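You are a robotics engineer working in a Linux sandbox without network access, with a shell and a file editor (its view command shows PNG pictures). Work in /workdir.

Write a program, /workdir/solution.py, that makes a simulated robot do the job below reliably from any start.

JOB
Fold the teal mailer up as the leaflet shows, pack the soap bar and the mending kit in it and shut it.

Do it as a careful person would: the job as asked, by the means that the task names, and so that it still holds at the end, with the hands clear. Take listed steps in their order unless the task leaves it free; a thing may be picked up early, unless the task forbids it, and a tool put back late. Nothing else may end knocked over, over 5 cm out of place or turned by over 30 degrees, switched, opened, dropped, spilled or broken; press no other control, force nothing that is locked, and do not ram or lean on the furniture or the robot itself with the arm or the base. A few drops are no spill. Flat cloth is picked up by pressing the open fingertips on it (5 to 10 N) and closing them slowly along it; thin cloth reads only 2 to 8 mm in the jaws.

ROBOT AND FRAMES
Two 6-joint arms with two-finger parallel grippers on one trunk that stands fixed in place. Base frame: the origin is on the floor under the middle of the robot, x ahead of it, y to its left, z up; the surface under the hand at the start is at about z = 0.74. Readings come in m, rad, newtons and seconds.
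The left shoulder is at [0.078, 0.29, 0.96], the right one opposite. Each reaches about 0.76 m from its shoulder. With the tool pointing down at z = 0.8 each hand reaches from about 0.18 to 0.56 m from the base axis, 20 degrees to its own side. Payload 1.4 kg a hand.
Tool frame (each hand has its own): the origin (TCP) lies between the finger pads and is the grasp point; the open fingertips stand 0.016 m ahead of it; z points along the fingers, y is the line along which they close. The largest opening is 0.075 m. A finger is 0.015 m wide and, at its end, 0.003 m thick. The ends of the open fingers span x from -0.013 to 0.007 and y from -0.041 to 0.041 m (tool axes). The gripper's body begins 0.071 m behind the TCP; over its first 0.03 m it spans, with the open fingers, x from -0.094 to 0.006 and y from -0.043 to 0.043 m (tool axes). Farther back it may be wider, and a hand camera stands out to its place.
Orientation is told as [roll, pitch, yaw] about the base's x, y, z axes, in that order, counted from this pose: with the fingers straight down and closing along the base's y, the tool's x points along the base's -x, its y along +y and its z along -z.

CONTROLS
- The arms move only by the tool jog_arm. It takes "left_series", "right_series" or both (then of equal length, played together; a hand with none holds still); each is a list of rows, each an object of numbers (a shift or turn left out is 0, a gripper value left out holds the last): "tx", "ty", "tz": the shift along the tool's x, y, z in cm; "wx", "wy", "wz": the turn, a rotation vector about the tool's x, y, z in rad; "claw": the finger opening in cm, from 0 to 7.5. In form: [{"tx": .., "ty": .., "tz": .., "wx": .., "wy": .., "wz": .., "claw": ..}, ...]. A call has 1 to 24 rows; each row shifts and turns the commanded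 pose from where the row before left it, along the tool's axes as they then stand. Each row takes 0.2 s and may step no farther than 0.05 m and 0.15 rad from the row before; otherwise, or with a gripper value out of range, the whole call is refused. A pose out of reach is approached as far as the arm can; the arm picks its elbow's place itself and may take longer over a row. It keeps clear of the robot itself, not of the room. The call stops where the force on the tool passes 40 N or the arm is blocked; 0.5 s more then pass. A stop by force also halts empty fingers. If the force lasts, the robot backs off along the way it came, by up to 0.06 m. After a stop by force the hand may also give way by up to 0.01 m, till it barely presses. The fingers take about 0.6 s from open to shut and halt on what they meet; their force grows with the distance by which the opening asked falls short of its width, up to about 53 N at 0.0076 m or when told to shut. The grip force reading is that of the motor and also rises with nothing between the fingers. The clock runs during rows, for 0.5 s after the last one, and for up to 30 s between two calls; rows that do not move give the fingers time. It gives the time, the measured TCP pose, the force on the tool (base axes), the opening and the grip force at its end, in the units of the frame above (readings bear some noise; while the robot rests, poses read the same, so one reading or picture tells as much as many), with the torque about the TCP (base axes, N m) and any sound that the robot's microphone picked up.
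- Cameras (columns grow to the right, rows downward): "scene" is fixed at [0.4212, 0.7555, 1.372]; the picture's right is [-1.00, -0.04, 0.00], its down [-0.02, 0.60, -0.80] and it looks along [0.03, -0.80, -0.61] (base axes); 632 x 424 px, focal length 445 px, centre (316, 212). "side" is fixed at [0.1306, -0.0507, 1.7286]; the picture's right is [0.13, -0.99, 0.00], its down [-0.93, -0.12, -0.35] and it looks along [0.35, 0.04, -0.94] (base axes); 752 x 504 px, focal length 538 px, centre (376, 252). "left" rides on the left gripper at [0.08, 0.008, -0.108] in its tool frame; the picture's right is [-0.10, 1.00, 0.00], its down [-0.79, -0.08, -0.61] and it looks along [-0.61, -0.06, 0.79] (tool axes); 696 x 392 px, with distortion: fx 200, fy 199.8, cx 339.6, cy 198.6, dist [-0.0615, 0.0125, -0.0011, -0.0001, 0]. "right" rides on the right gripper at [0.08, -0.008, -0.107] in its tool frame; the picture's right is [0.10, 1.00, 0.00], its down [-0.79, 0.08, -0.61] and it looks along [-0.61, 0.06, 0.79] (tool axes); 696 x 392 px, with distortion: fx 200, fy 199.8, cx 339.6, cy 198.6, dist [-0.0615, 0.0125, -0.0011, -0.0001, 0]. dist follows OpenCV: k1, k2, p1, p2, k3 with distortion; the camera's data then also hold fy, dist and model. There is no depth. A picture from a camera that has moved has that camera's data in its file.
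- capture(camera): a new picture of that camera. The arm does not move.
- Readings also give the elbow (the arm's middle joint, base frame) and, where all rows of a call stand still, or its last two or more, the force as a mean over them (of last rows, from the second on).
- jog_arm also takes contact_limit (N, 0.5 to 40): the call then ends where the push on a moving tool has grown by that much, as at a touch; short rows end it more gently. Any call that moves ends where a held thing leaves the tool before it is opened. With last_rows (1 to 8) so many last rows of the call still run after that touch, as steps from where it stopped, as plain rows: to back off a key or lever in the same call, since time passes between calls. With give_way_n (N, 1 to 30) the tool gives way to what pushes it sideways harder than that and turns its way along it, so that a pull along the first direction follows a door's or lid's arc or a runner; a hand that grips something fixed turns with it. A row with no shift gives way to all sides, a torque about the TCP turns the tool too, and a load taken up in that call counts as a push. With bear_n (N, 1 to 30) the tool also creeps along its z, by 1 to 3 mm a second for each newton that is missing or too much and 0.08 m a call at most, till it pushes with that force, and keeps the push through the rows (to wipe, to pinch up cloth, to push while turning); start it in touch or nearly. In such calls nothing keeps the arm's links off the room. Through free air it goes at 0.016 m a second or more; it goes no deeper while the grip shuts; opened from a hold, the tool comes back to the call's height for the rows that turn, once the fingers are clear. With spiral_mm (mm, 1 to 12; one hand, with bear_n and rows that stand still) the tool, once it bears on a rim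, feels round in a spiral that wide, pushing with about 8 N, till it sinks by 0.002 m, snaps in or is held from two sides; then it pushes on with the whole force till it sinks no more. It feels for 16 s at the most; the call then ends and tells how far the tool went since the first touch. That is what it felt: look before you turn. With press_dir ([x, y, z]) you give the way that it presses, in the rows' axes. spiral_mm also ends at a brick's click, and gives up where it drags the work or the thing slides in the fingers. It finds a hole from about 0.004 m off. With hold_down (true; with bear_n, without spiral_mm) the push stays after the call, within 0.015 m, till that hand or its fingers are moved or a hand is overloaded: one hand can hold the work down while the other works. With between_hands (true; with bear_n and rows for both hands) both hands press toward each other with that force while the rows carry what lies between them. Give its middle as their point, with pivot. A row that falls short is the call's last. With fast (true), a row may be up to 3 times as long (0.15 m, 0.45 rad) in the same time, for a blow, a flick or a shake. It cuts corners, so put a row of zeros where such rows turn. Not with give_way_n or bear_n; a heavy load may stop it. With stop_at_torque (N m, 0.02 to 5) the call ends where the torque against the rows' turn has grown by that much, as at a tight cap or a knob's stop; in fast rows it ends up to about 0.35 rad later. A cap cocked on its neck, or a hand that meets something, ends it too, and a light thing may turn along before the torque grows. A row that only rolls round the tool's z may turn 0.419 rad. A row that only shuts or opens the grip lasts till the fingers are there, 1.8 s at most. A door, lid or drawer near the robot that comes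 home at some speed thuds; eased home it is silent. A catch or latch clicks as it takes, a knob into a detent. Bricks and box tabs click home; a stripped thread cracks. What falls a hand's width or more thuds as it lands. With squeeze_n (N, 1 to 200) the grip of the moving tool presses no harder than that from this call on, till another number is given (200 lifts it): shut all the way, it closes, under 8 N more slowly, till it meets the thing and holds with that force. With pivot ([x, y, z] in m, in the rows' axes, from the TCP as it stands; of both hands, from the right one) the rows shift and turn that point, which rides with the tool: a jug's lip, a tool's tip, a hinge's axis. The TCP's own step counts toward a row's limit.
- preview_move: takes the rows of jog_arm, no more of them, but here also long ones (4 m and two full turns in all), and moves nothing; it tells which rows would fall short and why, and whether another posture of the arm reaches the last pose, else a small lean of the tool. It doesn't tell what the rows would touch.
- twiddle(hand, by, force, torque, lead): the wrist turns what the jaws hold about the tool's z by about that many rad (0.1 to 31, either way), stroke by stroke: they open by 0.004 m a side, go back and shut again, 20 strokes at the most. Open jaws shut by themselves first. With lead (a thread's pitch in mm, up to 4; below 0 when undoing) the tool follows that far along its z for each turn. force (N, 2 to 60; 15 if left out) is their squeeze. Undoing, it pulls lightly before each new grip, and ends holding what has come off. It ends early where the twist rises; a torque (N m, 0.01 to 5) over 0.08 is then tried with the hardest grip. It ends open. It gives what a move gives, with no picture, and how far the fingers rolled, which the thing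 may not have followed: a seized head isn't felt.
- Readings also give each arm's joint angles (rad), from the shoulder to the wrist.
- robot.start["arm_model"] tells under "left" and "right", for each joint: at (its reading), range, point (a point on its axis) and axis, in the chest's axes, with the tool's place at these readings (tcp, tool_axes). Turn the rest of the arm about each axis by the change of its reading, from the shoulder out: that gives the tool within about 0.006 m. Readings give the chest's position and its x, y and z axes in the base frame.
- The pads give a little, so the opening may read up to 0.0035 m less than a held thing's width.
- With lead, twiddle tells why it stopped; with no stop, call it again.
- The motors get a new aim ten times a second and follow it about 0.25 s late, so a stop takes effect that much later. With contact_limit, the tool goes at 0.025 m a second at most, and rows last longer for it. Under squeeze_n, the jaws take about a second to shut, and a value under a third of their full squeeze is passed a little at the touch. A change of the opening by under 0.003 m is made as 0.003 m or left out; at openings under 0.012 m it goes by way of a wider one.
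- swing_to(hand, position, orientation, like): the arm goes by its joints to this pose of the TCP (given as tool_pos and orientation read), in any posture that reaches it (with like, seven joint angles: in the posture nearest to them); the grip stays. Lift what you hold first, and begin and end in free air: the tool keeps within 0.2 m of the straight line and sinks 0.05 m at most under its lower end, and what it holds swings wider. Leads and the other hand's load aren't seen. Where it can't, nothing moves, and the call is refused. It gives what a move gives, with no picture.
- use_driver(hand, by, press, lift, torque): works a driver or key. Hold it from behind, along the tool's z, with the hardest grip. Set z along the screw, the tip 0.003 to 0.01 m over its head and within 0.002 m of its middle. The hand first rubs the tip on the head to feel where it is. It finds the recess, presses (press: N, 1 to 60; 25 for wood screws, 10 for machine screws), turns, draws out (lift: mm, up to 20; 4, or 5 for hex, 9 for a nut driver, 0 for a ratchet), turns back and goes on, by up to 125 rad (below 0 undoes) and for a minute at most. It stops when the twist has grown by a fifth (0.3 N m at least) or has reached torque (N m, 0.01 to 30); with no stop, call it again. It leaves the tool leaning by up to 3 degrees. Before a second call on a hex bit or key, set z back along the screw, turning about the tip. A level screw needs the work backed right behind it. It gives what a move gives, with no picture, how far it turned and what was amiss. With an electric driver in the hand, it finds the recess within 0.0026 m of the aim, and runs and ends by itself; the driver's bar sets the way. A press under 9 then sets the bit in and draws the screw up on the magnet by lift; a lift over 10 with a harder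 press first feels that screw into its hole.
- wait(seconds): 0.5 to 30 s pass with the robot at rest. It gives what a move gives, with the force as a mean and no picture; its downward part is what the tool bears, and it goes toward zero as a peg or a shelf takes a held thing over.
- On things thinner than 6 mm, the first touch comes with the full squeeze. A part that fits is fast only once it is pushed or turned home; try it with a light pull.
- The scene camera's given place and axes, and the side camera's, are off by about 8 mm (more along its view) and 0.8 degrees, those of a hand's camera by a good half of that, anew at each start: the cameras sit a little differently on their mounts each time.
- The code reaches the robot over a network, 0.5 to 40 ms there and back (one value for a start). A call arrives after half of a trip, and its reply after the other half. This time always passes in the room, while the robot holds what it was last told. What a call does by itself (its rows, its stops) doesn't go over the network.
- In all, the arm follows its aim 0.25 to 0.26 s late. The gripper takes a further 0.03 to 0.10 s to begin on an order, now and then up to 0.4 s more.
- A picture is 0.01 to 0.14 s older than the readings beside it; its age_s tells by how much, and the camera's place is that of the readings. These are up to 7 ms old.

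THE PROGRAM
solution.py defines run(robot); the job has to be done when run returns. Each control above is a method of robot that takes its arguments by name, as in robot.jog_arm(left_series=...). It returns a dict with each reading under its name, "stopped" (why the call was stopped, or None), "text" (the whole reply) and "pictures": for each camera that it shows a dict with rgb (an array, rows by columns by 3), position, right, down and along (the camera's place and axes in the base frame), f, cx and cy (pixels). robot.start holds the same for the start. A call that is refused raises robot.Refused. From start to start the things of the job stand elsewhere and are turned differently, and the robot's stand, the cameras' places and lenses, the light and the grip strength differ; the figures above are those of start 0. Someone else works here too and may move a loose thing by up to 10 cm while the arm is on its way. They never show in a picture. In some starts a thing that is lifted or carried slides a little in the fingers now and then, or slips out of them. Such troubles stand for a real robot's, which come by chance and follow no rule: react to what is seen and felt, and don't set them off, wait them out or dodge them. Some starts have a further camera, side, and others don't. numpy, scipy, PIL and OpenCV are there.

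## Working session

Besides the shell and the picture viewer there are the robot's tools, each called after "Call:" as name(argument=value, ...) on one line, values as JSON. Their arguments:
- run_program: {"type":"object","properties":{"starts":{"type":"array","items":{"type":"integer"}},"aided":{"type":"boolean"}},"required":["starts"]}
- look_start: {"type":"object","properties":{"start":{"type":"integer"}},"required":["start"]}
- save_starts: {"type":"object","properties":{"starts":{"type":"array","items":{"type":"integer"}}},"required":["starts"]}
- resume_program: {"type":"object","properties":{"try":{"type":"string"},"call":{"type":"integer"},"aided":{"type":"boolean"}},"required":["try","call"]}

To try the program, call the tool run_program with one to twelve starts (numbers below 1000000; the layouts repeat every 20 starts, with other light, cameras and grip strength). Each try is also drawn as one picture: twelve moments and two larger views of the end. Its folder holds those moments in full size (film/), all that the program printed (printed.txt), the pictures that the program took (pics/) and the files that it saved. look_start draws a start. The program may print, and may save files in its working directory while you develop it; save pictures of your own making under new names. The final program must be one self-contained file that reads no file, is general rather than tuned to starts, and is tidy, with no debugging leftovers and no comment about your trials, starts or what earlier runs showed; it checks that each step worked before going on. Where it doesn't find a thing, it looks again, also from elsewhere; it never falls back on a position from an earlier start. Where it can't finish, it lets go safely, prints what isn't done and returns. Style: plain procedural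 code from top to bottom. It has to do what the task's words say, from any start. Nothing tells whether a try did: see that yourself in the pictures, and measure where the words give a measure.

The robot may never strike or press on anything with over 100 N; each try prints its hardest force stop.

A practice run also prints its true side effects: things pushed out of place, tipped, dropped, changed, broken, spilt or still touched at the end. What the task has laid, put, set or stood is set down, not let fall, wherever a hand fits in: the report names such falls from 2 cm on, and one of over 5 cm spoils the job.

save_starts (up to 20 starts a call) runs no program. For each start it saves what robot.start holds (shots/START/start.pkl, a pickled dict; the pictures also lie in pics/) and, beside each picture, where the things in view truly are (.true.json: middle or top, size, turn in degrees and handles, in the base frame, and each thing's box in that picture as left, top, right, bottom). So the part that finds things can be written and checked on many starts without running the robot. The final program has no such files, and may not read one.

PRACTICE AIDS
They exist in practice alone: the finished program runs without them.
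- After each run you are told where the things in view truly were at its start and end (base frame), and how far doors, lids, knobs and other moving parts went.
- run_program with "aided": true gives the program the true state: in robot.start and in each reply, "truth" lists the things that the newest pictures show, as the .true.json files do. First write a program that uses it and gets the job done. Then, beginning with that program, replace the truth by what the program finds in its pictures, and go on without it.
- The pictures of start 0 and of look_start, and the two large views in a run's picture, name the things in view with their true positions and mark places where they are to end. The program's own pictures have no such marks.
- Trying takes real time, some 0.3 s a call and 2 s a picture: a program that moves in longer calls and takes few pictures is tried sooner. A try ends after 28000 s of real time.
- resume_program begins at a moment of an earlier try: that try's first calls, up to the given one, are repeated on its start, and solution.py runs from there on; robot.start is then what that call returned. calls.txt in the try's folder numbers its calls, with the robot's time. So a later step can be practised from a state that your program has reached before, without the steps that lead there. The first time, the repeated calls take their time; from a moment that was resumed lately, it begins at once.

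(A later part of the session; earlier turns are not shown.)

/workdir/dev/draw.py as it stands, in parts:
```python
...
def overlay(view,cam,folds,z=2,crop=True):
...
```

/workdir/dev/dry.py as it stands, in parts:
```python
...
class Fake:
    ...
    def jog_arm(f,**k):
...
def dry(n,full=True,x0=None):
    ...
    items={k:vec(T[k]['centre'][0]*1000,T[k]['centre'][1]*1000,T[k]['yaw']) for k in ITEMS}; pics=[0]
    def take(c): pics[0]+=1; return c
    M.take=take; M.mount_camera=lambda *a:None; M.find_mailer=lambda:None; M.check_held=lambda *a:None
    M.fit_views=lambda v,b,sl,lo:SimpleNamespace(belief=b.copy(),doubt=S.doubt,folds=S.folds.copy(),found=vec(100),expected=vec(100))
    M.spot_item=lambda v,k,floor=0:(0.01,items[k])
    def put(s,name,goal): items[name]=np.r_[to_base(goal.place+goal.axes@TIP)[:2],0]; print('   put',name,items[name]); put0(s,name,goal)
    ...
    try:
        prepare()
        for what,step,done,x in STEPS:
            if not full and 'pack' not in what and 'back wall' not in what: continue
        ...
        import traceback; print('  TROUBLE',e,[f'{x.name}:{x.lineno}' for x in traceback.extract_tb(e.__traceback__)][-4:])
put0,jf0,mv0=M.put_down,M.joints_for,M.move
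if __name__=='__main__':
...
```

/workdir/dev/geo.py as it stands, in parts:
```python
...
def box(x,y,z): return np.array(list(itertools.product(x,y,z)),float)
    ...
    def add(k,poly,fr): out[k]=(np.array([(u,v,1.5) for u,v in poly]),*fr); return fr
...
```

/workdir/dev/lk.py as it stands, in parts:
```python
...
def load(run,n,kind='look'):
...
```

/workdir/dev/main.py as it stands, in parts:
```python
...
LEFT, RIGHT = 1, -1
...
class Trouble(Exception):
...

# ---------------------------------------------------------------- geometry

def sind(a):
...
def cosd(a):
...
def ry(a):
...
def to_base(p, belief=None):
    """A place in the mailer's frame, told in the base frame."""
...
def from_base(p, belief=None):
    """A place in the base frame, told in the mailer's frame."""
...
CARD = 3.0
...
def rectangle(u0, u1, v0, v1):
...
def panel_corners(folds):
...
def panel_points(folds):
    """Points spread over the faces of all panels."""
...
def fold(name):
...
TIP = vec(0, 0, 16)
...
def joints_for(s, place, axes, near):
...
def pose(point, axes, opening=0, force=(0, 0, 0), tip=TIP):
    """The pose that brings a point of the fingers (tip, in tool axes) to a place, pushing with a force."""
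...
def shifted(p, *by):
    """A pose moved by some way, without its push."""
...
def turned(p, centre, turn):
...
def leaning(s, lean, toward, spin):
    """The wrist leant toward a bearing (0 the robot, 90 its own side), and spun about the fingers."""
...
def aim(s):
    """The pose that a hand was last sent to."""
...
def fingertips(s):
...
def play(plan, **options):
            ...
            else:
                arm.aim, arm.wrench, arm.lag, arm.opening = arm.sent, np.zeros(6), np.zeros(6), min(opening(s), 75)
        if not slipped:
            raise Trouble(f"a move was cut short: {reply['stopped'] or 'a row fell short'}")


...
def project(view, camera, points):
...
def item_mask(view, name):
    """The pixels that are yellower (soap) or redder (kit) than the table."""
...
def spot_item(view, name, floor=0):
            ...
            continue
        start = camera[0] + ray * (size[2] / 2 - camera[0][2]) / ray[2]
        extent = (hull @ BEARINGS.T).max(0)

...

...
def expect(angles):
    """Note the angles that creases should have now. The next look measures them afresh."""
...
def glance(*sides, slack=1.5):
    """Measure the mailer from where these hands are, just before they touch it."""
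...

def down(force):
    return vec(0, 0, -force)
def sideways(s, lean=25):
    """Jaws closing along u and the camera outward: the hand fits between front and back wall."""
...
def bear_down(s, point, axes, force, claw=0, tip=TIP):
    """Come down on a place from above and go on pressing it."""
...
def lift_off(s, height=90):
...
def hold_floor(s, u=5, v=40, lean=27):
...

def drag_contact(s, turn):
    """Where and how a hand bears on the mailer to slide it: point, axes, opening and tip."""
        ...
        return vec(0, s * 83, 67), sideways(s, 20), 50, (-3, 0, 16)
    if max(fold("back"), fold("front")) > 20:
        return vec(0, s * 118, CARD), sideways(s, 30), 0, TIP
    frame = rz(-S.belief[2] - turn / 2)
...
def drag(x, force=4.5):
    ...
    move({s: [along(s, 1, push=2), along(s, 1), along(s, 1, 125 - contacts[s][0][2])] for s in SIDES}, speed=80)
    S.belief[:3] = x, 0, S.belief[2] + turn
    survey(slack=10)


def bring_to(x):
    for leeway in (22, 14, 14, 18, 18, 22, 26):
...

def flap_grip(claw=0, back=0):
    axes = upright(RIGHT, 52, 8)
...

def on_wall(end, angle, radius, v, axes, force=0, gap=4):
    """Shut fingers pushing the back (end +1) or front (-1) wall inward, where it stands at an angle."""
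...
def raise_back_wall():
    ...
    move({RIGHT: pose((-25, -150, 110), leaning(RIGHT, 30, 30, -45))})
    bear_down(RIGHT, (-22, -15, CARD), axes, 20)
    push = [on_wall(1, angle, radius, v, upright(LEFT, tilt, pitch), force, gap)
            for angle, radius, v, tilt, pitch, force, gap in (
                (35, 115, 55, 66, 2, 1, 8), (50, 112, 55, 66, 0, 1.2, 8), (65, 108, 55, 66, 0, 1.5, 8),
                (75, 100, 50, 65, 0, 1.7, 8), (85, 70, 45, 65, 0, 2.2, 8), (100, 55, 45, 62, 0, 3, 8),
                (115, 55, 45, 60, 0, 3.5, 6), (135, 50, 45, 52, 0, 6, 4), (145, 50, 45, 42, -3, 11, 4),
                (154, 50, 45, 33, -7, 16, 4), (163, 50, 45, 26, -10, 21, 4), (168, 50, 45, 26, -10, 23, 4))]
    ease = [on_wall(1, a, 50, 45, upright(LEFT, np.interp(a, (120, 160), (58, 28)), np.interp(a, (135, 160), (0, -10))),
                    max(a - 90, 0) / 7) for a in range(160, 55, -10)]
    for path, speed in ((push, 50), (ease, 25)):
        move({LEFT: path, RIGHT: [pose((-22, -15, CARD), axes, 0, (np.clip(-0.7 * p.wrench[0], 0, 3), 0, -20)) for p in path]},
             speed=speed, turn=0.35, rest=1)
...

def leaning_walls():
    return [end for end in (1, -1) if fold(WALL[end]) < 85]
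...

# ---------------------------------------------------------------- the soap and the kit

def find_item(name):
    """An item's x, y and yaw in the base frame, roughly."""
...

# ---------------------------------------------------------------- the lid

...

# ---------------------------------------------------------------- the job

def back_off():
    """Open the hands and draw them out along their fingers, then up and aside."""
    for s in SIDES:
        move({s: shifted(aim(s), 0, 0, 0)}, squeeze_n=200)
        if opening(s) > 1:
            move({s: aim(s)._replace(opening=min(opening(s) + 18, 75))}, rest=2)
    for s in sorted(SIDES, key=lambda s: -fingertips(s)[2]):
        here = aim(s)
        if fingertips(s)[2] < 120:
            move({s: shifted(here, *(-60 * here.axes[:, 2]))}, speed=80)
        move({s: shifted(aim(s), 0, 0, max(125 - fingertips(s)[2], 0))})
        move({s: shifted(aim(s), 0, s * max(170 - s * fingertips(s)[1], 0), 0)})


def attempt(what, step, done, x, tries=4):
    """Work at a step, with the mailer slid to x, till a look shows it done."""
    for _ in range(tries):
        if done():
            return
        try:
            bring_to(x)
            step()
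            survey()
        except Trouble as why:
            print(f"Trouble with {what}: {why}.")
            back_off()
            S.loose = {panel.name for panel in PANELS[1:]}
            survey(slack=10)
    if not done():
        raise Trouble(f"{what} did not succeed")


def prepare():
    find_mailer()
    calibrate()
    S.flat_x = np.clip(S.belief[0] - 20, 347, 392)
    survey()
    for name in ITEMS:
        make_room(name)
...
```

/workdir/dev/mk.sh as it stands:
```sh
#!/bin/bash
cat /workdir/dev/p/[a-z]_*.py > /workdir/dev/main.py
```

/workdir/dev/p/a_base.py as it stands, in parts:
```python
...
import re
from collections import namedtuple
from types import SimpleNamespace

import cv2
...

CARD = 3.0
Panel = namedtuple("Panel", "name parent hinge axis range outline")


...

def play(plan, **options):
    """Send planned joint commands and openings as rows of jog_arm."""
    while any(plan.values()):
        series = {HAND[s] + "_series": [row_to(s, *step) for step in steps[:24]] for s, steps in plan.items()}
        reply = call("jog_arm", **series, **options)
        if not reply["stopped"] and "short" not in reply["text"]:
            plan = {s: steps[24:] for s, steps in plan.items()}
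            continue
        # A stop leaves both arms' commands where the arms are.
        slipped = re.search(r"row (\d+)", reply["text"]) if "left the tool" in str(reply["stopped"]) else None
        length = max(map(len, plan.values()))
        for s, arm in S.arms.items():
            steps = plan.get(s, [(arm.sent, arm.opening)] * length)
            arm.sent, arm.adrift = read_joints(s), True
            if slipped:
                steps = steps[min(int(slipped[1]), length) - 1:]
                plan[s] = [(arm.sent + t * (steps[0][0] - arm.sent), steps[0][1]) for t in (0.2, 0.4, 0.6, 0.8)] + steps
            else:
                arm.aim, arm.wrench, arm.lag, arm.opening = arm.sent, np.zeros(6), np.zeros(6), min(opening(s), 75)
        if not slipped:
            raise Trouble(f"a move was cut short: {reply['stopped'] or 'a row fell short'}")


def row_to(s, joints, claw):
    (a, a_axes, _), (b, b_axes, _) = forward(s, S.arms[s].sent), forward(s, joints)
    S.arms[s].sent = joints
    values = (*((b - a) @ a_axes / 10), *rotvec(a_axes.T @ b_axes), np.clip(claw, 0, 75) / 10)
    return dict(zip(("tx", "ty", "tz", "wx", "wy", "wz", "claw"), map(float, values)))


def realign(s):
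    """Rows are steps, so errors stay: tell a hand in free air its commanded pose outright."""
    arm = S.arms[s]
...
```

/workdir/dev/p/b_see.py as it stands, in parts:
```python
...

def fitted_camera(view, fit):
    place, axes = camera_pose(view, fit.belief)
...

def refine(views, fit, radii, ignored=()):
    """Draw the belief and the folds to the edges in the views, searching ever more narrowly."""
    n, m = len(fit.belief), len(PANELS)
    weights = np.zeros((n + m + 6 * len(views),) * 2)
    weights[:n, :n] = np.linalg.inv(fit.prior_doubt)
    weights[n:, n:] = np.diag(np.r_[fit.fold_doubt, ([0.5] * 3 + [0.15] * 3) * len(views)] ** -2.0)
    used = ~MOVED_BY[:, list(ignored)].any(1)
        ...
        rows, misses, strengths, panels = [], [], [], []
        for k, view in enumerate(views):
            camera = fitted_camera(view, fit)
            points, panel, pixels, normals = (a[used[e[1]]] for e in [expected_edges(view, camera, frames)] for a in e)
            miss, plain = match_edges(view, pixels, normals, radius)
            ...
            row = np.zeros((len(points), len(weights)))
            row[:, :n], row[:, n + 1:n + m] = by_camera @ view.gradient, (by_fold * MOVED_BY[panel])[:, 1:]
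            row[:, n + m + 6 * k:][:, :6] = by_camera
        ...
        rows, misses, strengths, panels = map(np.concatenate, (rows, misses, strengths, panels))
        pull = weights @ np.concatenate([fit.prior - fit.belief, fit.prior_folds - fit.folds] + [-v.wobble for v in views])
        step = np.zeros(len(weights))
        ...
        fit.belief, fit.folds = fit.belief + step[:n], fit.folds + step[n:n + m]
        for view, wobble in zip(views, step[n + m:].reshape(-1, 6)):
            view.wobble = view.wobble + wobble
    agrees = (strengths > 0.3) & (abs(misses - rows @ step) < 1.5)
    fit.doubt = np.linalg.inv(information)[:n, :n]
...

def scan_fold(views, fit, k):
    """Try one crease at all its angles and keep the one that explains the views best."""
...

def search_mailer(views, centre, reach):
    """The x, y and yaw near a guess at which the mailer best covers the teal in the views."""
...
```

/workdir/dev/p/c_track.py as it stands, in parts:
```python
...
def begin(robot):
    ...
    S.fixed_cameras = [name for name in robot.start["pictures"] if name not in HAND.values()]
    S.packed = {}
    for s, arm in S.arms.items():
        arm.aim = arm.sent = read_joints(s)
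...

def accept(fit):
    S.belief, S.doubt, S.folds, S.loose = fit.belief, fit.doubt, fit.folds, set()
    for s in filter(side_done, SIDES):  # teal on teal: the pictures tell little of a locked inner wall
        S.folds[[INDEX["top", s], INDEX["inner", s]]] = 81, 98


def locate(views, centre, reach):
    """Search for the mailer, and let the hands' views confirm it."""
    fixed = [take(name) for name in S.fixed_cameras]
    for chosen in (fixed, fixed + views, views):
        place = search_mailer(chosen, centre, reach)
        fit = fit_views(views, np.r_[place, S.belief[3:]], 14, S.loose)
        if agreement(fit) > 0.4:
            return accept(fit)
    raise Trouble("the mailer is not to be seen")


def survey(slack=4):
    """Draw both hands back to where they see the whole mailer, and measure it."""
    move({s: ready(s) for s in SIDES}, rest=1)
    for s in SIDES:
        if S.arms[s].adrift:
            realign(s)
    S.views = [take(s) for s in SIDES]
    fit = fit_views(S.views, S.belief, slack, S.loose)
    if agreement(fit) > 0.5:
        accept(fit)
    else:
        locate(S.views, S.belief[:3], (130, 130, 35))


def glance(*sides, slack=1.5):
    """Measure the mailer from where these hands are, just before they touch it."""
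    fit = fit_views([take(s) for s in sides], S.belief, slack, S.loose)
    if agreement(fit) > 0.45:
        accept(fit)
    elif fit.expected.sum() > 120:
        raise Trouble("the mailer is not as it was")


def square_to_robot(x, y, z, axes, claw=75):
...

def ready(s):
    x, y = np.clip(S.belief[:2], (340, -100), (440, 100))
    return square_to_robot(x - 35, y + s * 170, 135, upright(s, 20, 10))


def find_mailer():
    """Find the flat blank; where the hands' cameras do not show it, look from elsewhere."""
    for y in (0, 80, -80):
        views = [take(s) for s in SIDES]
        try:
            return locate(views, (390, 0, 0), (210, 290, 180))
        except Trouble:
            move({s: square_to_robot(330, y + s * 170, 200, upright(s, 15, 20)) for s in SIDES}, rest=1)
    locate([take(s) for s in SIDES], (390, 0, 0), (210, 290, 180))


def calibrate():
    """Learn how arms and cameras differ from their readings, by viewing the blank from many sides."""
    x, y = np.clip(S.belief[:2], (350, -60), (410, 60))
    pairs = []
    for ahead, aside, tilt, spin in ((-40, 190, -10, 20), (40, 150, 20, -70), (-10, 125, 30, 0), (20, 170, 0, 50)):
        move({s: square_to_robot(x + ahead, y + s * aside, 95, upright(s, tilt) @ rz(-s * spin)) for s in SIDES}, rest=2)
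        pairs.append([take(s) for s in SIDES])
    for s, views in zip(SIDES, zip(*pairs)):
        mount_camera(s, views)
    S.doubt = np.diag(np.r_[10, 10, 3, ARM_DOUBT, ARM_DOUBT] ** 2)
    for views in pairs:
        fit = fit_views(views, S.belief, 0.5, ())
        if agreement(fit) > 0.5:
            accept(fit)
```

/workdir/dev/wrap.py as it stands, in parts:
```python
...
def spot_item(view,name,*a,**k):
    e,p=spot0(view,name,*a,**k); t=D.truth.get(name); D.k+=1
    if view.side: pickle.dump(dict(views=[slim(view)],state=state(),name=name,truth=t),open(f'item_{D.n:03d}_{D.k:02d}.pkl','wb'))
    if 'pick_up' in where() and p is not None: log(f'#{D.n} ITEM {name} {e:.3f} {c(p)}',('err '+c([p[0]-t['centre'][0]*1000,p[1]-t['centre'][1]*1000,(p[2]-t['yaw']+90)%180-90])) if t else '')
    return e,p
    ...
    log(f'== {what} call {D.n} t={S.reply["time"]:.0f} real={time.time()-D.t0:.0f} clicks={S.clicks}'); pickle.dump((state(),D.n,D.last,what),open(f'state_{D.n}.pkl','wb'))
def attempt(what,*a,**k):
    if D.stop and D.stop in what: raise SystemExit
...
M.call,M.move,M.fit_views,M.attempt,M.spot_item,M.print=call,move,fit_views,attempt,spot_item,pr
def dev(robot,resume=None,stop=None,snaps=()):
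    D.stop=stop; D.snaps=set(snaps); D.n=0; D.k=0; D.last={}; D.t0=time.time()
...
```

```bash
cd /workdir; cp -r dev/p /tmp/p_083; python - <<'E'
import re
def sub(path, old, new, count=1):
    s=open(path).read(); assert s.count(old)>=1, old[:60]; open(path,'w').write(s.replace(old,new,count))
def between(path, a, b, new):
    s=open(path).read(); i=s.index(a); j=s.index(b,i) if b else len(s); open(path,'w').write(s[:i]+new+s[j:])
B='dev/p/b_see.py'
between(B,'def fitted_camera','def refine','''def fitted_cameras(fit):
    poses = [camera_pose(view, fit.belief) for view in fit.views]
    return [(place + w[:3], rot(np.radians(w[3:])) @ axes) for (place, axes), w in zip(poses, fit.wobbles)]


''')
sub(B,'def refine(views, fit, radii, ignored=()):','def refine(fit, radii, ignored=()):')
sub(B,'(n + m + 6 * len(views),)','(n + m + fit.wobbles.size,)')
sub(B,'* len(views)] ** -2.0','* len(fit.views)] ** -2.0')
sub(B,'''        for k, view in enumerate(views):
            camera = fitted_camera(view, fit)
''','''        for k, (view, camera) in enumerate(zip(fit.views, fitted_cameras(fit))):
''')
sub(B,'by_camera @ view.gradient','by_camera @ fit.gradients[k]')
sub(B,'np.concatenate([fit.prior - fit.belief, fit.prior_folds - fit.folds] + [-v.wobble for v in views])','np.r_[fit.prior - fit.belief, fit.prior_folds - fit.folds, -fit.wobbles.ravel()]')
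sub(B,'''        for view, wobble in zip(views, step[n + m:].reshape(-1, 6)):
            view.wobble = view.wobble + wobble
''','''        fit.wobbles = fit.wobbles + step[n + m:].reshape(-1, 6)
''')
between(B,'def scan_fold','def search_mailer','''def side_creases(s):
    return [INDEX[name, s] for name in ("outer", "top", "inner")]


def choices(k):
    """The creases that are tried together with crease k, and the angles at which they may rest."""
    for creases in map(side_creases, SIDES):
        if k in creases:
            rolled = itertools.product(range(0, 61, 6), range(10, 131, 10))
            return creases, [(outer, curl / 2 + 5, curl / 2 - 5) for outer, curl in rolled] + [(0, 0, 0), LOCKED]
    return [k], np.arange(*PANELS[k].range, 4.0)[:, None]


def scan(fit, k):
    """Try a crease at all its angles and keep the one that explains the views best."""
    views, (creases, angles) = list(zip(fit.views, fitted_cameras(fit))), choices(k)
    trials = np.tile(fit.folds, (len(angles) + 1, 1))
    trials[1:, creases] = angles
    scores = vec(*(sum(outline_score(*view, folds) for view in views) for folds in trials)) / 25
    likely = np.union1d(np.argsort(-scores)[:40], [0])
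    likely = likely[scores[likely] > scores.max() - 15]
    scores = scores[likely] + [sum(edge_score(*view, trials[i]) for view in views) for i in likely]
    scores -= 4 * np.minimum(abs(trials[likely] - fit.prior_folds)[:, creases].sum(1) / 30, 1)
    fit.folds = trials[likely[scores.argmax()]]


def rescan(fit, loose):
    for _ in range(2 if loose else 0):
        for k in sorted({choices(k)[0][0] for k in loose}):
            scan(fit, k)
        fit.prior_folds[loose] = fit.folds[loose]
        refine(fit, (5, 3))
    refine(fit, (4, 2.5, 2))


def fit_views(views, start, slack, loose):
    """Fit the model to hand views. slack is how far the mailer may have slid; loose names the
    creases that may have changed much."""
    fit = SimpleNamespace(
        views=views, wobbles=np.zeros((len(views), 6)), gradients=[camera_gradient(view, start) for view in views],
        prior=start, belief=start.copy(), prior_folds=S.folds.copy(), folds=S.folds.copy(),
        fold_doubt=vec(*(2 if p.name[0] == "top" else 6 for p in PANELS)),
        prior_doubt=S.doubt + np.diag(np.r_[slack, slack, slack / 2, ARM_DRIFT, ARM_DRIFT] ** 2))
    spread = max(np.sqrt(np.diag(g @ fit.prior_doubt @ g.T))[:3].max() for g in fit.gradients)
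    loose = [INDEX[name] for name in loose]
    refine(fit, [r for r in (32, 24, 16, 11, 7) if r < 2.5 * spread] + [7, 4], loose)
    rescan(fit, loose)
    return fit


''')
sub('dev/p/a_base.py','CARD = 3.0\n','CARD = 3.0\nLOCKED = (90, 81, 98)  # the creases of a finished side: outer wall, wall top, inner wall\n')

C='dev/p/c_track.py'
sub(C,'    S.packed = {}\n','    S.stage, S.items, S.packed, S.held, S.locked, S.views = 0, {}, {}, None, set(), []\n')
between(C,'def accept','def glance','''def accept(fit):
    S.belief, S.doubt, S.folds, S.loose = fit.belief, fit.doubt, fit.folds, set()
    for s in filter(side_done, SIDES):  # teal on teal: the pictures tell little of what a finished side holds
        S.folds[side_creases(s) + [INDEX["front ear", s], INDEX["back ear", s]]] = *LOCKED, 90, 90


def review(fit):
    """Measure every crease afresh that is still free to move."""
    held = [k for s in S.locked for k in side_creases(s) + [INDEX["front ear", s], INDEX["back ear", s]]]
    rescan(fit, [k for k in range(1, len(PANELS)) if k not in held])


def locate(views, centre, reach, *fits):
    """Search for the mailer, and let the hands' views confirm it."""
    fixed, fits = [take(name) for name in S.fixed_cameras], list(fits)
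    for chosen in (fixed, fixed + views, views):
        fits.append(fit_views(views, np.r_[search_mailer(chosen, centre, reach), S.belief[3:]], 14, S.loose))
        if agreement(fits[-1]) > 0.7:
            return fits[-1]
    fits = sorted(fits, key=agreement)[-2:]
    if S.folds.any():
        for fit in fits:
            review(fit)
    best = max(fits, key=agreement)
    if agreement(best) < 0.45:
        raise Trouble("the mailer is not to be seen")
    return best


def survey(slack=4, thorough=False, height=135):
    """Draw both hands back to where they see the whole mailer, and measure it."""
    move({s: ready(s, height) for s in SIDES}, rest=1)
    for s in SIDES:
        if S.arms[s].adrift:
            realign(s)
    S.views = [take(s) for s in SIDES]
    fit = fit_views(S.views, S.belief, slack, S.loose)
    if agreement(fit) < 0.65:
        fit = locate(S.views, S.belief[:3], (130, 130, 35), fit)
    if thorough and S.folds.any():
        review(fit)
    accept(fit)
    for name in ITEMS.keys() - S.packed.keys():
        error, place = min((spot_item(view, name) for view in S.views), key=lambda found: found[0])
        if error < 0.07:
            S.items[name] = place


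''')
sub(C,'def ready(s):','def ready(s, height=135):')
sub(C,'y + s * 170, 135, upright','y + s * 170, height, upright')
between(C,'def find_mailer',None,'''def find_mailer():
    """Find the flat blank; where the hands' cameras do not show it, look from elsewhere."""
    for y in (None, 0, 80, -80):
        if y is not None:
            move({s: square_to_robot(330, y + s * 170, 200, upright(s, 15, 20)) for s in SIDES}, rest=1)
        with suppress(Trouble):
            return accept(locate([take(s) for s in SIDES], (390, 0, 0), (210, 290, 180)))
    raise Trouble("the mailer is not to be seen")


def calibrate():
    """Learn how arms and cameras differ from their readings, by viewing the blank from many sides."""
    find_mailer()
    x, y = np.clip(S.belief[:2], (350, -60), (410, 60))
    pairs = []
    for ahead, aside, tilt, spin in ((-40, 190, -10, 20), (40, 150, 20, -70), (-10, 125, 30, 0), (20, 170, 0, 50)):
        move({s: square_to_robot(x + ahead, y + s * aside, 95, upright(s, tilt) @ rz(-s * spin)) for s in SIDES}, rest=2)
        pairs.append([take(s) for s in SIDES])
    for s, views in zip(SIDES, zip(*pairs)):
        mount_camera(s, views)
    S.doubt = np.diag(np.r_[10, 10, 3, ARM_DOUBT, ARM_DOUBT] ** 2)
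    for views in pairs:
        fit = fit_views(views, S.belief, 0.5, ())
        if agreement(fit) < 0.6:
            raise Trouble("the views of the blank do not agree")
        accept(fit)
    S.flat_x = np.clip(S.belief[0] - 20, 372, 392)

''')
A='dev/p/a_base.py'
sub(A,'from collections import namedtuple\n','from collections import namedtuple\nfrom contextlib import suppress\n')
between(A,'def play(','def row_to','''def play(plan, **options):
    """Send planned joint commands and openings as rows of jog_arm."""
    shortfall = 0
    while any(plan.values()):
        series = {HAND[s] + "_series": [row_to(s, *step) for step in steps[:24]] for s, steps in plan.items()}
        reply = call("jog_arm", **series, **options)
        for metres in re.findall(r"short by ([\\d.]+) m", reply["text"]):
            shortfall = max(shortfall, 1000 * float(metres))
            for s in plan:
                S.arms[s].adrift = True
        if not reply["stopped"]:
            plan = {s: steps[24:] for s, steps in plan.items()}
            continue
        # A stop leaves both arms' commands where the arms are.
        let_go = re.search(r"row (\\d+)", reply["stopped"]) if "left the tool" in reply["stopped"] else None
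        length = max(map(len, plan.values()))
        for s, arm in S.arms.items():
            steps = plan.get(s, [(arm.sent, arm.opening)] * length)
            arm.sent, arm.adrift = read_joints(s), True
            if let_go:
                steps = steps[min(int(let_go[1]), length) - 1:]
                plan[s] = [(arm.sent + t * (steps[0][0] - arm.sent), steps[0][1]) for t in (0.2, 0.4, 0.6, 0.8)] + steps
            else:
                arm.aim, arm.wrench, arm.lag = arm.sent, np.zeros(6), np.zeros(6)
                arm.opening = 0 if S.held == s else min(opening(s), 75)
        if not let_go:
            raise Trouble(f"a move was cut short ({reply['stopped']})")
    if shortfall > 15:
        raise Trouble("a move fell short")


''')
E
grep -n "held thing" -r runs/062_start0/log.txt | cut -c150-400 | head -2; grep -n "fitted_camera\|wobble" dev/*.py | grep -v "^dev/main" | cut -c1-120
```

```text
ck, click stopped in row 3 (right hand): the held thing left the tool; the commanded pose is now the measured one
dev/lk.py:21:        for v in d['views']: ims.append((a,draw.overlay(v,fitted_camera(v,f),true_folds(d) if a.endswith('t
dev/t1.py:21:    if n in(0,3,10): ims+=[(f'{n}',draw.overlay(v,fitted_camera(v,f),f.folds)) for v in vs]
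```

```bash
cd /workdir; cat > /tmp/ed.py <<'E'
def sub(path, old, new, count=1):
    path=P.get(path,path); s=open(path).read(); assert s.count(old)>=1, old[:70]; open(path,'w').write(s.replace(old,new,count))
def between(path, a, b, new):
    path=P.get(path,path); s=open(path).read(); i=s.index(a); j=s.index(b,i) if b else len(s); open(path,'w').write(s[:i]+new+s[j:])
P={k:f'/workdir/dev/p/{v}.py' for k,v in dict(A='a_base',B='b_see',C='c_track',D='d_steps',E='e_job').items()}
E
cp /tmp/ed.py dev/ed.py; python - <<'E'
import sys; sys.path.insert(0,'/workdir/dev')
from ed import *
sub('A','''                arm.aim, arm.wrench, arm.lag = arm.sent, np.zeros(6), np.zeros(6)
                arm.opening = 0 if S.held == s else min(opening(s), 75)
''','''                arm.aim, arm.wrench, arm.lag, arm.opening = arm.sent, np.zeros(6), np.zeros(6), min(opening(s), 75)
''')
sub('C','    S.stage, S.items, S.packed, S.held, S.locked, S.views = 0, {}, {}, None, set(), []\n','    S.flat_x, S.items, S.packed, S.held, S.locked, S.views = None, {}, {}, None, set(), []\n')
sub('C','''    for s in filter(side_done, SIDES):  # teal''','''    S.locked = set(filter(side_done, S.locked))
    for s in filter(side_done, SIDES):  # teal''')
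sub('B',"(size[2] / 2 - camera[0][2])","(floor + size[2] / 2 - camera[0][2])")
s=open(P['B']).read().rstrip('\n')+'''


def shows_in_box(view, name):
    """Whether an item's colour is seen through the open top of the box."""
    rim = project(view, camera_pose(view, S.belief), np.c_[rectangle(-50, 50, -78, 78), [64] * 4])
    inside = cv2.fillConvexPoly(np.zeros(view.hidden.shape, np.uint8), rim.astype(np.int32), 1)
    return (item_mask(view, name) & inside).sum() > 120


'''
open(P['B'],'w').write(s)
sub('D','''def drag_contact(s, turn):''','''def half_rolled(s):
    return not side_done(s) and (fold(("outer", s)) > 12 or curl(s) > 55)


def drag_contact(s, turn):''')
sub('D','''    if max(fold("back"), fold("front")) > 20:
''','''    if half_rolled(s):
        return vec(0, s * 35, CARD), sideways(s, 25), 0, TIP
    if max(fold("back"), fold("front")) > 20:
''')
between('D','def bring_to','# ------','''def in_place(x, drags):
    """Whether the mailer stands near enough to its place, after so many drags in a row."""
    leeway = 45 if any(map(half_rolled, SIDES)) else 22 if drags == 0 else 10 + 3 * drags
    return S.belief[0] > 358 and (abs(S.belief[:3] - (x, 0, 0)) < (leeway, leeway, leeway / 2.6)).all()


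''')
between('D','def flap_grip','def on_wall','''def under_flap(s):
    """The height halfway between the table and the curled end of a side flap."""
    return np.clip(panel_corners(S.folds)[INDEX["inner", s]][2, 2] / 2 - 1, 5, 10)


def flap_grip():
    return pose((0, -196, 27), upright(RIGHT, 52, 8))


def lower_finger(v, z, claw):
    return pose((0, -v, z), upright(RIGHT, 52, 8), claw, tip=(0, -claw / 2, 16))


def pinch_flap():
    """Take the end of the right side flap by its faces."""
    move({RIGHT: [lower_finger(245, 70, 26), lower_finger(238, 25, 26)]}, rest=1)
    glance(RIGHT)
    z = under_flap(RIGHT)
    move({RIGHT: [lower_finger(230, z, 26), lower_finger(210, z, 26), lower_finger(200, 18, 26), flap_grip()]},
         speed=40, turn=0.3, rest=3)
    if opening(RIGHT) < 1:
        raise Trouble("the side flap is not in the fingers")


def tip_blank(u, angles, turn=0.35):
    """Tilt the blank, held by its flap, about the line across it at u."""
    move({RIGHT: [turned(flap_grip(), vec(u, 0, 0), ry(-angle)) for angle in angles]}, turn=turn)


def release_flap():
    """Sink the lower finger clear of the flap before drawing it out, or it drags the blank along."""
    move({RIGHT: aim(RIGHT)._replace(opening=16)}, rest=2)
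    move({RIGHT: [lower_finger(206, 15, 36), lower_finger(211, 10, 50)]}, speed=40)
    move({RIGHT: [lower_finger(228, 10, 50), lower_finger(258, 28, 50), pose((-10, -240, 95), upright(RIGHT, 45), 50)]})


''')
sub('D','''    bear_down(RIGHT, (-22, -15, CARD), axes, 20)
''','''    bear_down(RIGHT, (-22, -15, CARD), axes, 20)
    expect({name: fold(name) for name in ("back", "lid", ("wing", LEFT))})
    glance(*SIDES, slack=12)
    u, v, _ = fingertips(LEFT)
    if v > 66:
        move({LEFT: [pose((u, v, 18), upright(LEFT, 62)), pose((170, 55, 18), upright(LEFT, 62))]}, speed=60)
    held = fingertips(RIGHT)
    hold = vec(-22, -15, CARD) + np.r_[held[:2] - (-22, -15), 0] * (np.linalg.norm(held[:2] - (-22, -15)) > 8)
    if hold[0] > -12 or hold[0] < -48:
        raise Trouble("the blank has slid")
''')
sub('D','RIGHT: [pose((-22, -15, CARD), axes, 0, (np.clip','RIGHT: [pose(hold, axes, 0, (np.clip')
between('D','def leaning_walls','# ---------------------------------------------------------------- the soap','''def straighten_wall(s, end):
    """Push a wall that leans outward back upright."""
    axes, height = (upright(s, 71, 5), 32) if end > 0 else (leaning(s, 50, 60, -60), 40)
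    wall = fold(WALL[end])

    def outside(u, v, force=0):
        return pose((end * u, s * v, height), axes, 0, (-end * force, 0, 0))

    clear, push = max(90, 72 + height * cosd(wall) / max(sind(wall), 0.5)), 1 + 5 * (95 - wall) / height
    move({s: [shifted(outside(clear + 10, 170), 0, 0, 35), outside(clear + 5, 115), outside(clear, 67)]})
    move({s: [outside(70, 67, 1), outside(58, 67, min(push, 7))]}, speed=40, rest=1)
    move({s: [outside(70, 67), outside(90, 67)]}, speed=30)
    move({s: [outside(95, 115), shifted(outside(80, 175), 0, 0, 40)]})
    S.folds[INDEX[WALL[end]]] = min(wall + 18, 88)


def on_flap(s, outer, curled, tilt, claw, radius, inward, downward, pitch=22):
    """The inner fingertip on the side flap. With no claw given, the other one is beside the outer wall."""
    v, z = vec(88, CARD / 2) + sum(length * vec(cosd(angle), sind(angle)) for length, angle in (
        (63.4, outer), (6.6, outer + curled / 2), (radius, outer + curled), (CARD / 2, outer + curled - 90)))
    claw = min((90.5 - v) / cosd(tilt), 75) if claw is None else claw
    return pose((-8, s * v, z), upright(s, tilt, pitch), claw, (0, -s * inward, -downward), (0, -s * claw / 2, 16))


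def on_outer_wall(s, angle, radius, tilt, claw, inward=0, downward=0, gap=2, u=-6):
    """The outer fingertip on the outer wall."""
    point = vec(u, s * (88 + radius * cosd(angle) + gap * sind(angle)), CARD / 2 + radius * sind(angle) - gap * cosd(angle))
    force = inward * vec(0, -s * sind(angle), cosd(angle)) + down(downward)
    return pose(point, upright(s, tilt, 22), claw, force, (0, s * claw / 2, 16))


def raise_side(s):
    """Stand an outer wall up and bend its flap down inside, from however they lie."""
    outer, curled = fold(("outer", s)), curl(s)
    if curled > 55:
        outer = max(outer, 22)
        move({s: [shifted(on_outer_wall(s, outer, 48, 52, 75), 0, s * 45, 30), on_outer_wall(s, outer, 48, 52, 75, gap=9)]}, speed=80)
        move({s: [on_outer_wall(s, a, 48, 52, 75, max(a - outer, 0) / 15) for a in np.linspace(outer, 90, 5)]}, speed=50)
        move({s: [on_outer_wall(s, 90, 44, 28, 68, 3), on_outer_wall(s, 90, 34, 14, 56, 2, 2),
                  on_flap(s, 90, 120, 10, None, 50, 2, 5), on_flap(s, 90, 140, 8, None, 52, 2, 6)]}, speed=40, turn=0.4)
        return
    lifting = [(15, 25, 55, 0, 51, 0, -1, 8), (40, 25, 55, 0, 50, 1, -1, 10), (65, 30, 55, 40, 49, 1.5, 0, 14), (90, 40, 55, 65, 48, 2, 0, 18)]
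    if outer > 12:
        lifting = [(outer - 15, curled, 55, 0, 48, 0, 0, 10)] + [(o, max(c, curled), *rest) for o, c, *rest in lifting if o > outer]
        move({s: [shifted(on_flap(s, *lifting[0]), 0, s * 35, 25)]}, speed=80)
    else:
        move({s: [pose((-8, s * v, under_flap(s) + 1), upright(s, 55, 8)) for v in (232, 208)]}, speed=40, turn=0.3)
    move({s: [on_flap(s, *step) for step in lifting]}, speed=50, turn=0.4)
    move({s: [on_flap(s, *step) for step in ((92, 65, 50, None, 48, 2, 1), (92, 90, 38, None, 49, 2.5, 2),
                                             (90, 115, 27, None, 50, 3, 3), (90, 140, 16, None, 52, 3, 4))]}, speed=50, turn=0.4)


def roll_side(s):
    """Raise an outer wall, roll its inner wall down over the ears and pinch the two till the tabs click."""
    def astride(claw, downward=2, tilt=2):
        return on_outer_wall(s, 90, 9, tilt, claw, 0, downward, u=-2)

    hold_floor(-s)
    move({s: pose((-10, s * 210, 95), upright(s, 50, 8))}, rest=1)
    if min(fold("back"), fold("front")) < 84:
        glance(s)
        for end in [end for end in WALL if fold(WALL[end]) < 84]:
            straighten_wall(s, end)
    move({s: [pose((-8, s * 230, 85), upright(s, 55, 8)), pose((-8, s * 238, 85 if half_rolled(s) else 30), upright(s, 55, 8))]}, rest=1)
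    glance(s)
    clicks = S.clicks
    raise_side(s)
    expect({("outer", s): 90, ("top", s): 81, ("inner", s): 98})
    move({s: [on_flap(s, 90, 157, 8, None, 53, 1.5, 4), astride(22, 3, 4), astride(17), astride(12)]}, speed=20, turn=0.3, rest=2)
    if S.clicks < clicks + 2:
        move({s: astride(9)._replace(opening=0)}, rest=3)
        move({s: [astride(13), astride(13, 6)]}, rest=2)
    move({s: [astride(16, 0), astride(30, 0)]}, rest=2)
    move({s: shifted(aim(s), 0, 0, 90)})
    if S.clicks < clicks + 2:
        press_wall_top(s, clicks + 2)
    if S.clicks >= clicks + 2:
        S.locked.add(s)
    move({s: pose((-25, s * 160, 125), aim(s).axes, 50)})
    release_floor(-s)


def press_wall_top(s, clicks):
    """Press on a standing side, harder each time, till so many clicks have been heard."""
    top = pose((0, s * 84, 67), sideways(s, 25), 50, tip=(-3, 0, 16))
    move({s: [shifted(top, -10, s * 25, 45), shifted(top, 0, 0, 12)]})
    for force in (6, 11, 17):
        if S.clicks < clicks:
            move({s: [top, top._replace(wrench=np.r_[down(force), 0, 0, 0])]}, speed=40, rest=1)
    lift_off(s, 45)


def seat_tabs(s):
    press_wall_top(s, S.clicks + 2)
    S.locked.add(s)
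    expect({("outer", s): 90})


''')
between('D','def find_item','# ---------------------------------------------------------------- the lid','''HAND_HULL = vec((102, -22, -103), (102, 22, -103), (102, -22, -135), (102, 22, -135),
                (-94, -43, -71), (-94, 43, -71), (-94, -43, -101), (-94, 43, -101))
PITCH = 22  # pitched so far toward the robot, the hand stays clear of the open lid


def find_item(name):
    """An item's x, y and yaw in the base frame, roughly."""
    def best(views, *others):
        return min([spot_item(view, name) for view in views] + list(others), key=lambda found: found[0])

    error, place = best(S.views)
    if error > 0.07:
        error, place = best([take(camera) for camera in S.fixed_cameras], (error, place))
    for x, y in ((330, 300), (430, 380), (400, 200)):
        if error < 0.15:
            break
        move({s: square_to_robot(x, s * y, 190, upright(s, 5, 10)) for s in SIDES}, rest=1)
        error, place = best([take(s) for s in SIDES])
        move({s: ready(s) for s in SIDES})
    if error > 0.15:
        raise Trouble(f"the {name} is not to be seen")
    S.items[name] = place
    return place


def over_item(s, grip, height, claw=75):
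    """The hand over an item's middle, its jaws across the item. A grip is x, y, yaw and pitch."""
    return square_to_robot(*grip[:2], height, rz(grip[2]) @ upright(s, 0, grip[3]), claw)


def choose_grip(s, place):
    """The way to face an item that keeps the hand off the robot and strains the arm least."""
    def strain(grip):
        low = over_item(s, grip, 5)
        hull = to_base(HAND_HULL @ low.axes.T + low.place)
        joints, miss = joints_for(s, *over_item(s, grip, 60)[:2], S.arms[s].aim)
        return 20 * ((hull[:, 0] < 170) & (hull[:, 2] < 890)).any() + miss + abs(joints[5]) + (PITCH - grip[3]) / 10

    return min((vec(*place[:2], (place[2] + turn + 180) % 360 - 180, pitch) for turn in (0, 180) for pitch in (PITCH, 0, -15)), key=strain)


def holding(s, name):
    return abs(opening(s) - ITEMS[name][1]) < 5


def carry(s, name, path, speed=120, rest=0):
    move({s: path}, speed=speed, rest=rest)
    if not holding(s, name):
        raise Trouble(f"the {name} is not in the fingers")


def pick_up(name):
    """Hover over an item till a look confirms its place, then take it. Gives the hand and its grip."""
    place = find_item(name)
    s = LEFT if from_base(vec(*place[:2], 0))[1] > 0 else RIGHT
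    for height in (110, 60, 60, 60, 60, 60):
        grip = choose_grip(s, place)
        move({s: over_item(s, grip, height)}, rest=1)
        error, place = spot_item(take(s), name)
        if error > 0.15:
            raise Trouble(f"the {name} is no longer where it was")
        settled = height < 100 and error < 0.06 and np.linalg.norm(place[:2] - grip[:2]) < 8
        grip[:3] = *place[:2], grip[2] + (place[2] - grip[2] + 90) % 180 - 90
        if settled:
            break
    else:
        raise Trouble(f"the {name} does not lie as it can be taken")
    move({s: [over_item(s, grip, 35), over_item(s, grip, 5)]}, speed=60)
    S.held = s, name, grip
    move({s: over_item(s, grip, 5, 0)}, rest=3, squeeze_n=30)
    carry(s, name, over_item(s, grip, 20, 0), 60)
    return s, grip


def put_down(s, name, goal):
    move({s: [goal, goal._replace(wrench=np.r_[down(2), 0, 0, 0])]}, speed=40)
    move({s: goal._replace(opening=ITEMS[name][1] + 8)}, rest=2, squeeze_n=200)
    S.held = None
    move({s: shifted(aim(s), 0, 0, 30)}, speed=80)


def parking(place):
    """Where an item lies out of the way: x, y and yaw."""
    return vec(np.clip(place[0], 390, 480), np.sign(place[1]) * np.clip(abs(place[1]), 345, 400), 0)


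def park(s, name, grip, height=20):
    spot = np.r_[parking(vec(grip[0], s * abs(grip[1]))), grip[3]]
    carry(s, name, [over_item(s, grip + t * (spot - grip), height, 0) for t in (0.33, 0.67, 1)] + [over_item(s, spot, 20, 0)], 100)
    put_down(s, name, over_item(s, spot, 5, 0))
    move({s: over_item(s, spot, 110)})
    S.items[name] = spot[:3]


def in_the_way(name):
    """Whether an item lies where the blank and the hands need room, and can be moved aside."""
    if name not in S.items:
        return True
    place, (length, width, _) = S.items[name], ITEMS[name]
    blank = to_base(np.vstack([panel_points(S.folds), *panel_corners(S.folds)]))
    return (abs(place[1]) - abs(length * sind(place[2]) / 2) - abs(width * cosd(place[2]) / 2) < 285
            and np.linalg.norm(blank[:, :2] - parking(place)[:2], axis=1).min() > 60)


def make_room(name):
    find_item(name)
    if in_the_way(name):
        s, grip = pick_up(name)
        park(s, name, grip)


def pack(name):
    """Set an item down on its own half of the mailer's floor."""
    seen = [view.side for view in S.views if shows_in_box(view, name)]
    if seen:
        S.packed[name] = -next(iter(S.packed.values()), seen[0])
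        return
    s, grip = pick_up(name)
    if grip[3] != PITCH:
        return park(s, name, grip)
    half = -s if s in S.packed.values() else s
    goal = pose((4, half * 32, CARD + 4), upright(s, 0, PITCH))
    stop = vec(S.belief[0] - 25, S.belief[1] + s * 200, S.belief[2], PITCH)
    carry(s, name, [over_item(s, grip + t * (stop - grip), 20, 0) for t in (0.33, 0.67, 1)])
    carry(s, name, [over_item(s, stop, 95, 0), shifted(goal, -29, 0, 88)], rest=1)
    glance(-s)
    tips = fingertips(s)
    error, place = spot_item(take(s), name, tips[2] - 5)
    if error < 0.1:
        goal = shifted(goal, np.clip(tips[0] - from_base(vec(*place[:2], 0))[0], -25, 12), 0, 0)
    carry(s, name, [shifted(goal, 0, 0, 78), shifted(goal, 0, 0, 30)], 80)
    if fingertips(s)[2] > 50:
        raise Trouble(f"the {name} does not go into the box")
    put_down(s, name, goal)
    move({s: shifted(aim(s), -20, 0, 70)}, rest=1)
    if shows_in_box(take(s), name):
        S.packed[name] = half
    move({s: shifted(aim(s), -10, s * 120, 30)})


''')
open(P['E'],'w').write('''# ---------------------------------------------------------------- the job

def back_off():
    """Set down what is carried, open the hands and draw them out along their fingers, then up and aside."""
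    if S.held and holding(*S.held[:2]):
        s, name, grip = S.held
        here = vec(*to_base(fingertips(s))[:2], S.belief[2], grip[3])
        with suppress(Trouble):
            carry(s, name, over_item(s, here, 95, 0), 60)
            park(s, name, here, 95)
    S.held = None
    for s in SIDES:
        with suppress(Trouble):
            move({s: shifted(aim(s), 0, 0, 0)}, squeeze_n=200)
            if opening(s) > 1:
                move({s: aim(s)._replace(opening=min(opening(s) + 18, 75))}, rest=2)
    for s in sorted(SIDES, key=lambda s: -fingertips(s)[2]):
        with suppress(Trouble):
            if fingertips(s)[2] < 120:
                move({s: shifted(aim(s), *(-60 * aim(s).axes[:, 2]))}, speed=80)
        with suppress(Trouble):
            move({s: shifted(aim(s), 0, 0, max(125 - fingertips(s)[2], 0))})
            move({s: shifted(aim(s), 0, s * max(170 - s * fingertips(s)[1], 0), 0)})


def recover():
    """Get clear of the mailer and measure it anew, from higher up if need be."""
    for height in (135, 175, 215):
        back_off()
        with suppress(Trouble):
            return survey(10, True, height) if S.flat_x else None
    raise Trouble("the mailer is not to be seen")


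def ears_begun():
    return any(fold((wall + " ear", s)) > 45 for wall in WALL.values() for s in SIDES)


def front_begun():
    return fold("front") > 13


def wing_done(s):
    return fold(("wing", s)) > 84 or lid_lean() > 25


def list_steps():
    """What is to be done, in order: its name, how, how it is told to be done, and at which x the mailer stands."""
    steps = [("finding the blank", calibrate, lambda: S.flat_x, None)]
    for name in ITEMS:
        steps.append((f"making room by the {name}", partial(make_room, name), lambda name=name: len(S.locked) == 2 or not in_the_way(name), None))
    steps += [("curling the side flaps", curl_flaps, lambda: front_begun() or min(map(curl, SIDES)) > 9, S.flat_x),
              ("raising the back wall", raise_back_wall, lambda: front_begun() or fold("back") > 68, S.flat_x),
              ("starting the front wall", start_front_wall, front_begun, WALL_X),
              ("raising the front wall", raise_front_wall, lambda: ears_begun() or fold("front") > 72, WALL_X)]
    for s, side in HAND.items():
        steps += [(f"turning the {side} ears in", partial(turn_ears, s), lambda s=s: not open_ears(s), WALL_X),
                  (f"rolling the {side} side", partial(roll_side, s), partial(side_done, s), WALL_X),
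                  (f"seating the {side} tabs", partial(seat_tabs, s), lambda s=s: s in S.locked, None)]
    for name in ITEMS:
        steps.append((f"packing the {name}", partial(pack, name), lambda name=name: name in S.packed, LID_X))
    for s, side in HAND.items():
        steps.append((f"folding the {side} wing", partial(fold_wing, s), partial(wing_done, s), LID_X))
    return steps + [("folding the tuck flap", fold_tuck, lambda: fold("tuck") > 25 or lid_lean() > 25, LID_X),
                    ("shutting the lid", shut_lid, lambda: lid_lean() > 84, LID_X)]


def steps_left():
    return [(what, action, x) for what, action, done, x in list_steps() if not done()]


def attempt(what, action, slack=4):
    try:
        action()
        survey(slack)
    except Trouble as why:
        print(f"Trouble with {what}: {why}.")
        recover()


def run(robot):
    begin(robot)
    tries, drags = Counter(), 0
    try:
        while steps_left():
            what, action, x = steps_left()[0]
            if tries[what] == 5 or drags == 9:
                raise Trouble(f"{what} does not succeed")
            if x and not in_place(x, drags):
                drags += 1
                attempt("sliding the mailer", partial(drag, x), 10)
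            else:
                tries[what], drags = tries[what] + 1, 0
                attempt(what, action)
        print("The mailer is folded, packed and shut.")
    except Trouble as why:
        back_off()
        print(f"Stopped: {why}. Not done: {', '.join(what for what, _, _ in steps_left())}.")
''')
sub('D','    S.belief[:3] = x, 0, S.belief[2] + turn\n    survey(slack=10)\n','    S.belief[:3] = x, 0, S.belief[2] + turn\n')
sub('D','def down(force):','WALL_X, LID_X = 435, 400  # how far ahead of the robot the mailer stands for its walls, and for its lid\n\n\ndef down(force):')
sub('A','from collections import namedtuple\nfrom contextlib import suppress\n','from collections import Counter, namedtuple\nfrom contextlib import suppress\nfrom functools import partial\n')
# wrapper
W='/workdir/dev/wrap.py'
between(W,'def dev(robot',None,'''def dev(robot,resume=None,stop=None,snaps=(),patch=None):
    """resume: state file glob under runs/"""
    D.stop=stop; D.snaps=set(snaps); D.n=0; D.k=0; D.last={}; D.t0=time.time()
    try:
        if resume:
            import glob
            f=glob.glob('/workdir/runs/'+resume)[0]; d=pickle.load(open(f,'rb'))
            st,D.n,D.last=d[:3] if isinstance(d,tuple) else (d['state'],int(os.path.basename(f).split('_')[1]),{})
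            def begin(robot):
                vars(S).update(dict(items={},held=None,locked=set())); vars(S).update(st); S.robot=robot; S.views=[]
                if patch: patch()
            M.begin=begin
        M.run(robot); mark('end')
    except SystemExit: mark(stop)
    except Exception: log(traceback.format_exc()); raise
''')
sub(W,"    if 'pick_up' in where() and p is not None:","    if ('pick_up' in where() or 'pack' in where()) and p is not None:")
sub(W,"    if view.side: pickle","    if view.side and 'survey' not in where(3): pickle")
sub(W,"def attempt(what","""review0=M.review
def review(f):
    t=time.time(); old=f.folds.copy(); review0(f); tf=true_folds()
    log(f'#{D.n} REVIEW {f.found.sum()}/{f.expected.sum()} |',' '.join(f"{SHORT[k]}={f.folds[INDEX[k]]:.0f}"+(f'({tf[k]:.0f})' if k in tf else '') for k in SHORT if abs(old[INDEX[k]]-f.folds[INDEX[k]])>4 or abs(tf.get(k,f.folds[INDEX[k]])-f.folds[INDEX[k]])>6),f'{time.time()-t:.1f}s')
M.review=review
def attempt(what""")
sub('/workdir/dev/lk.py',"for v in d['views']: ims.append((a,draw.overlay(v,fitted_camera(v,f),","for v,cam in zip(d['views'],fitted_cameras(f)): ims.append((a,draw.overlay(v,cam,")
between('/workdir/dev/dry.py',"    try:\n        prepare()","put0,jf0",'''    def attempt(what,action,slack=4):
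        try: action(); survey()
        except Trouble as e:
            import traceback; print('  TROUBLE',e,[f'{x.name}:{x.lineno}' for x in traceback.extract_tb(e.__traceback__)][-4:]); raise SystemExit
        if full: print(what,f'{f.t:.0f}s',f.n,'calls',pics[0],'pics')
    M.attempt=attempt; M.holding=lambda *a:True; M.shows_in_box=lambda v,k:abs(items[k][1])<80
    try: run(f)
    except SystemExit: pass
''')
sub('/workdir/dev/dry.py',"M.check_held=lambda *a:None","")
sub('/workdir/dev/dry.py',"(0.01,items[k])","(0.01 if not floor else 1,items[k].copy())")
sub('/workdir/dev/dry.py',"def take(c): pics[0]+=1; return c","def take(c): pics[0]+=1; return SimpleNamespace(side=c)")
E
dev/mk.sh; cd dev; python dry.py 0f 3 12 2>&1 | tail -60
```

```text
start 0 [369. -19. -10.]
finding the blank 16s 5 calls 10 pics
   put soap bar [449. 345.   0.]
making room by the soap bar 32s 16 calls 14 pics
   drag:917<run:1546  shelf -17
   drag:919<run:1546  shelf -33
   drag:920<run:1546  shelf -33
sliding the mailer 51s 23 calls 18 pics
curling the side flaps 62s 27 calls 22 pics
  TROUBLE the blank has slid ['attempt:56', 'raise_back_wall:1018']
start 3 [275.   7. -14.]
   put soap bar [402. 345.   0.]
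   drag:917<run:1546  shelf -17
   drag:919<run:1546  shelf -33
   drag:920<run:1546  shelf -33
  TROUBLE the blank has slid ['attempt:56', 'raise_back_wall:1018']
start 12 [472. -63.  14.]
   put soap bar [442. 345.   0.]
   drag:917<run:1546  shelf -17
   drag:919<run:1546  shelf -33
   drag:920<run:1546  shelf -33
  TROUBLE the blank has slid ['attempt:56', 'raise_back_wall:1018']
```

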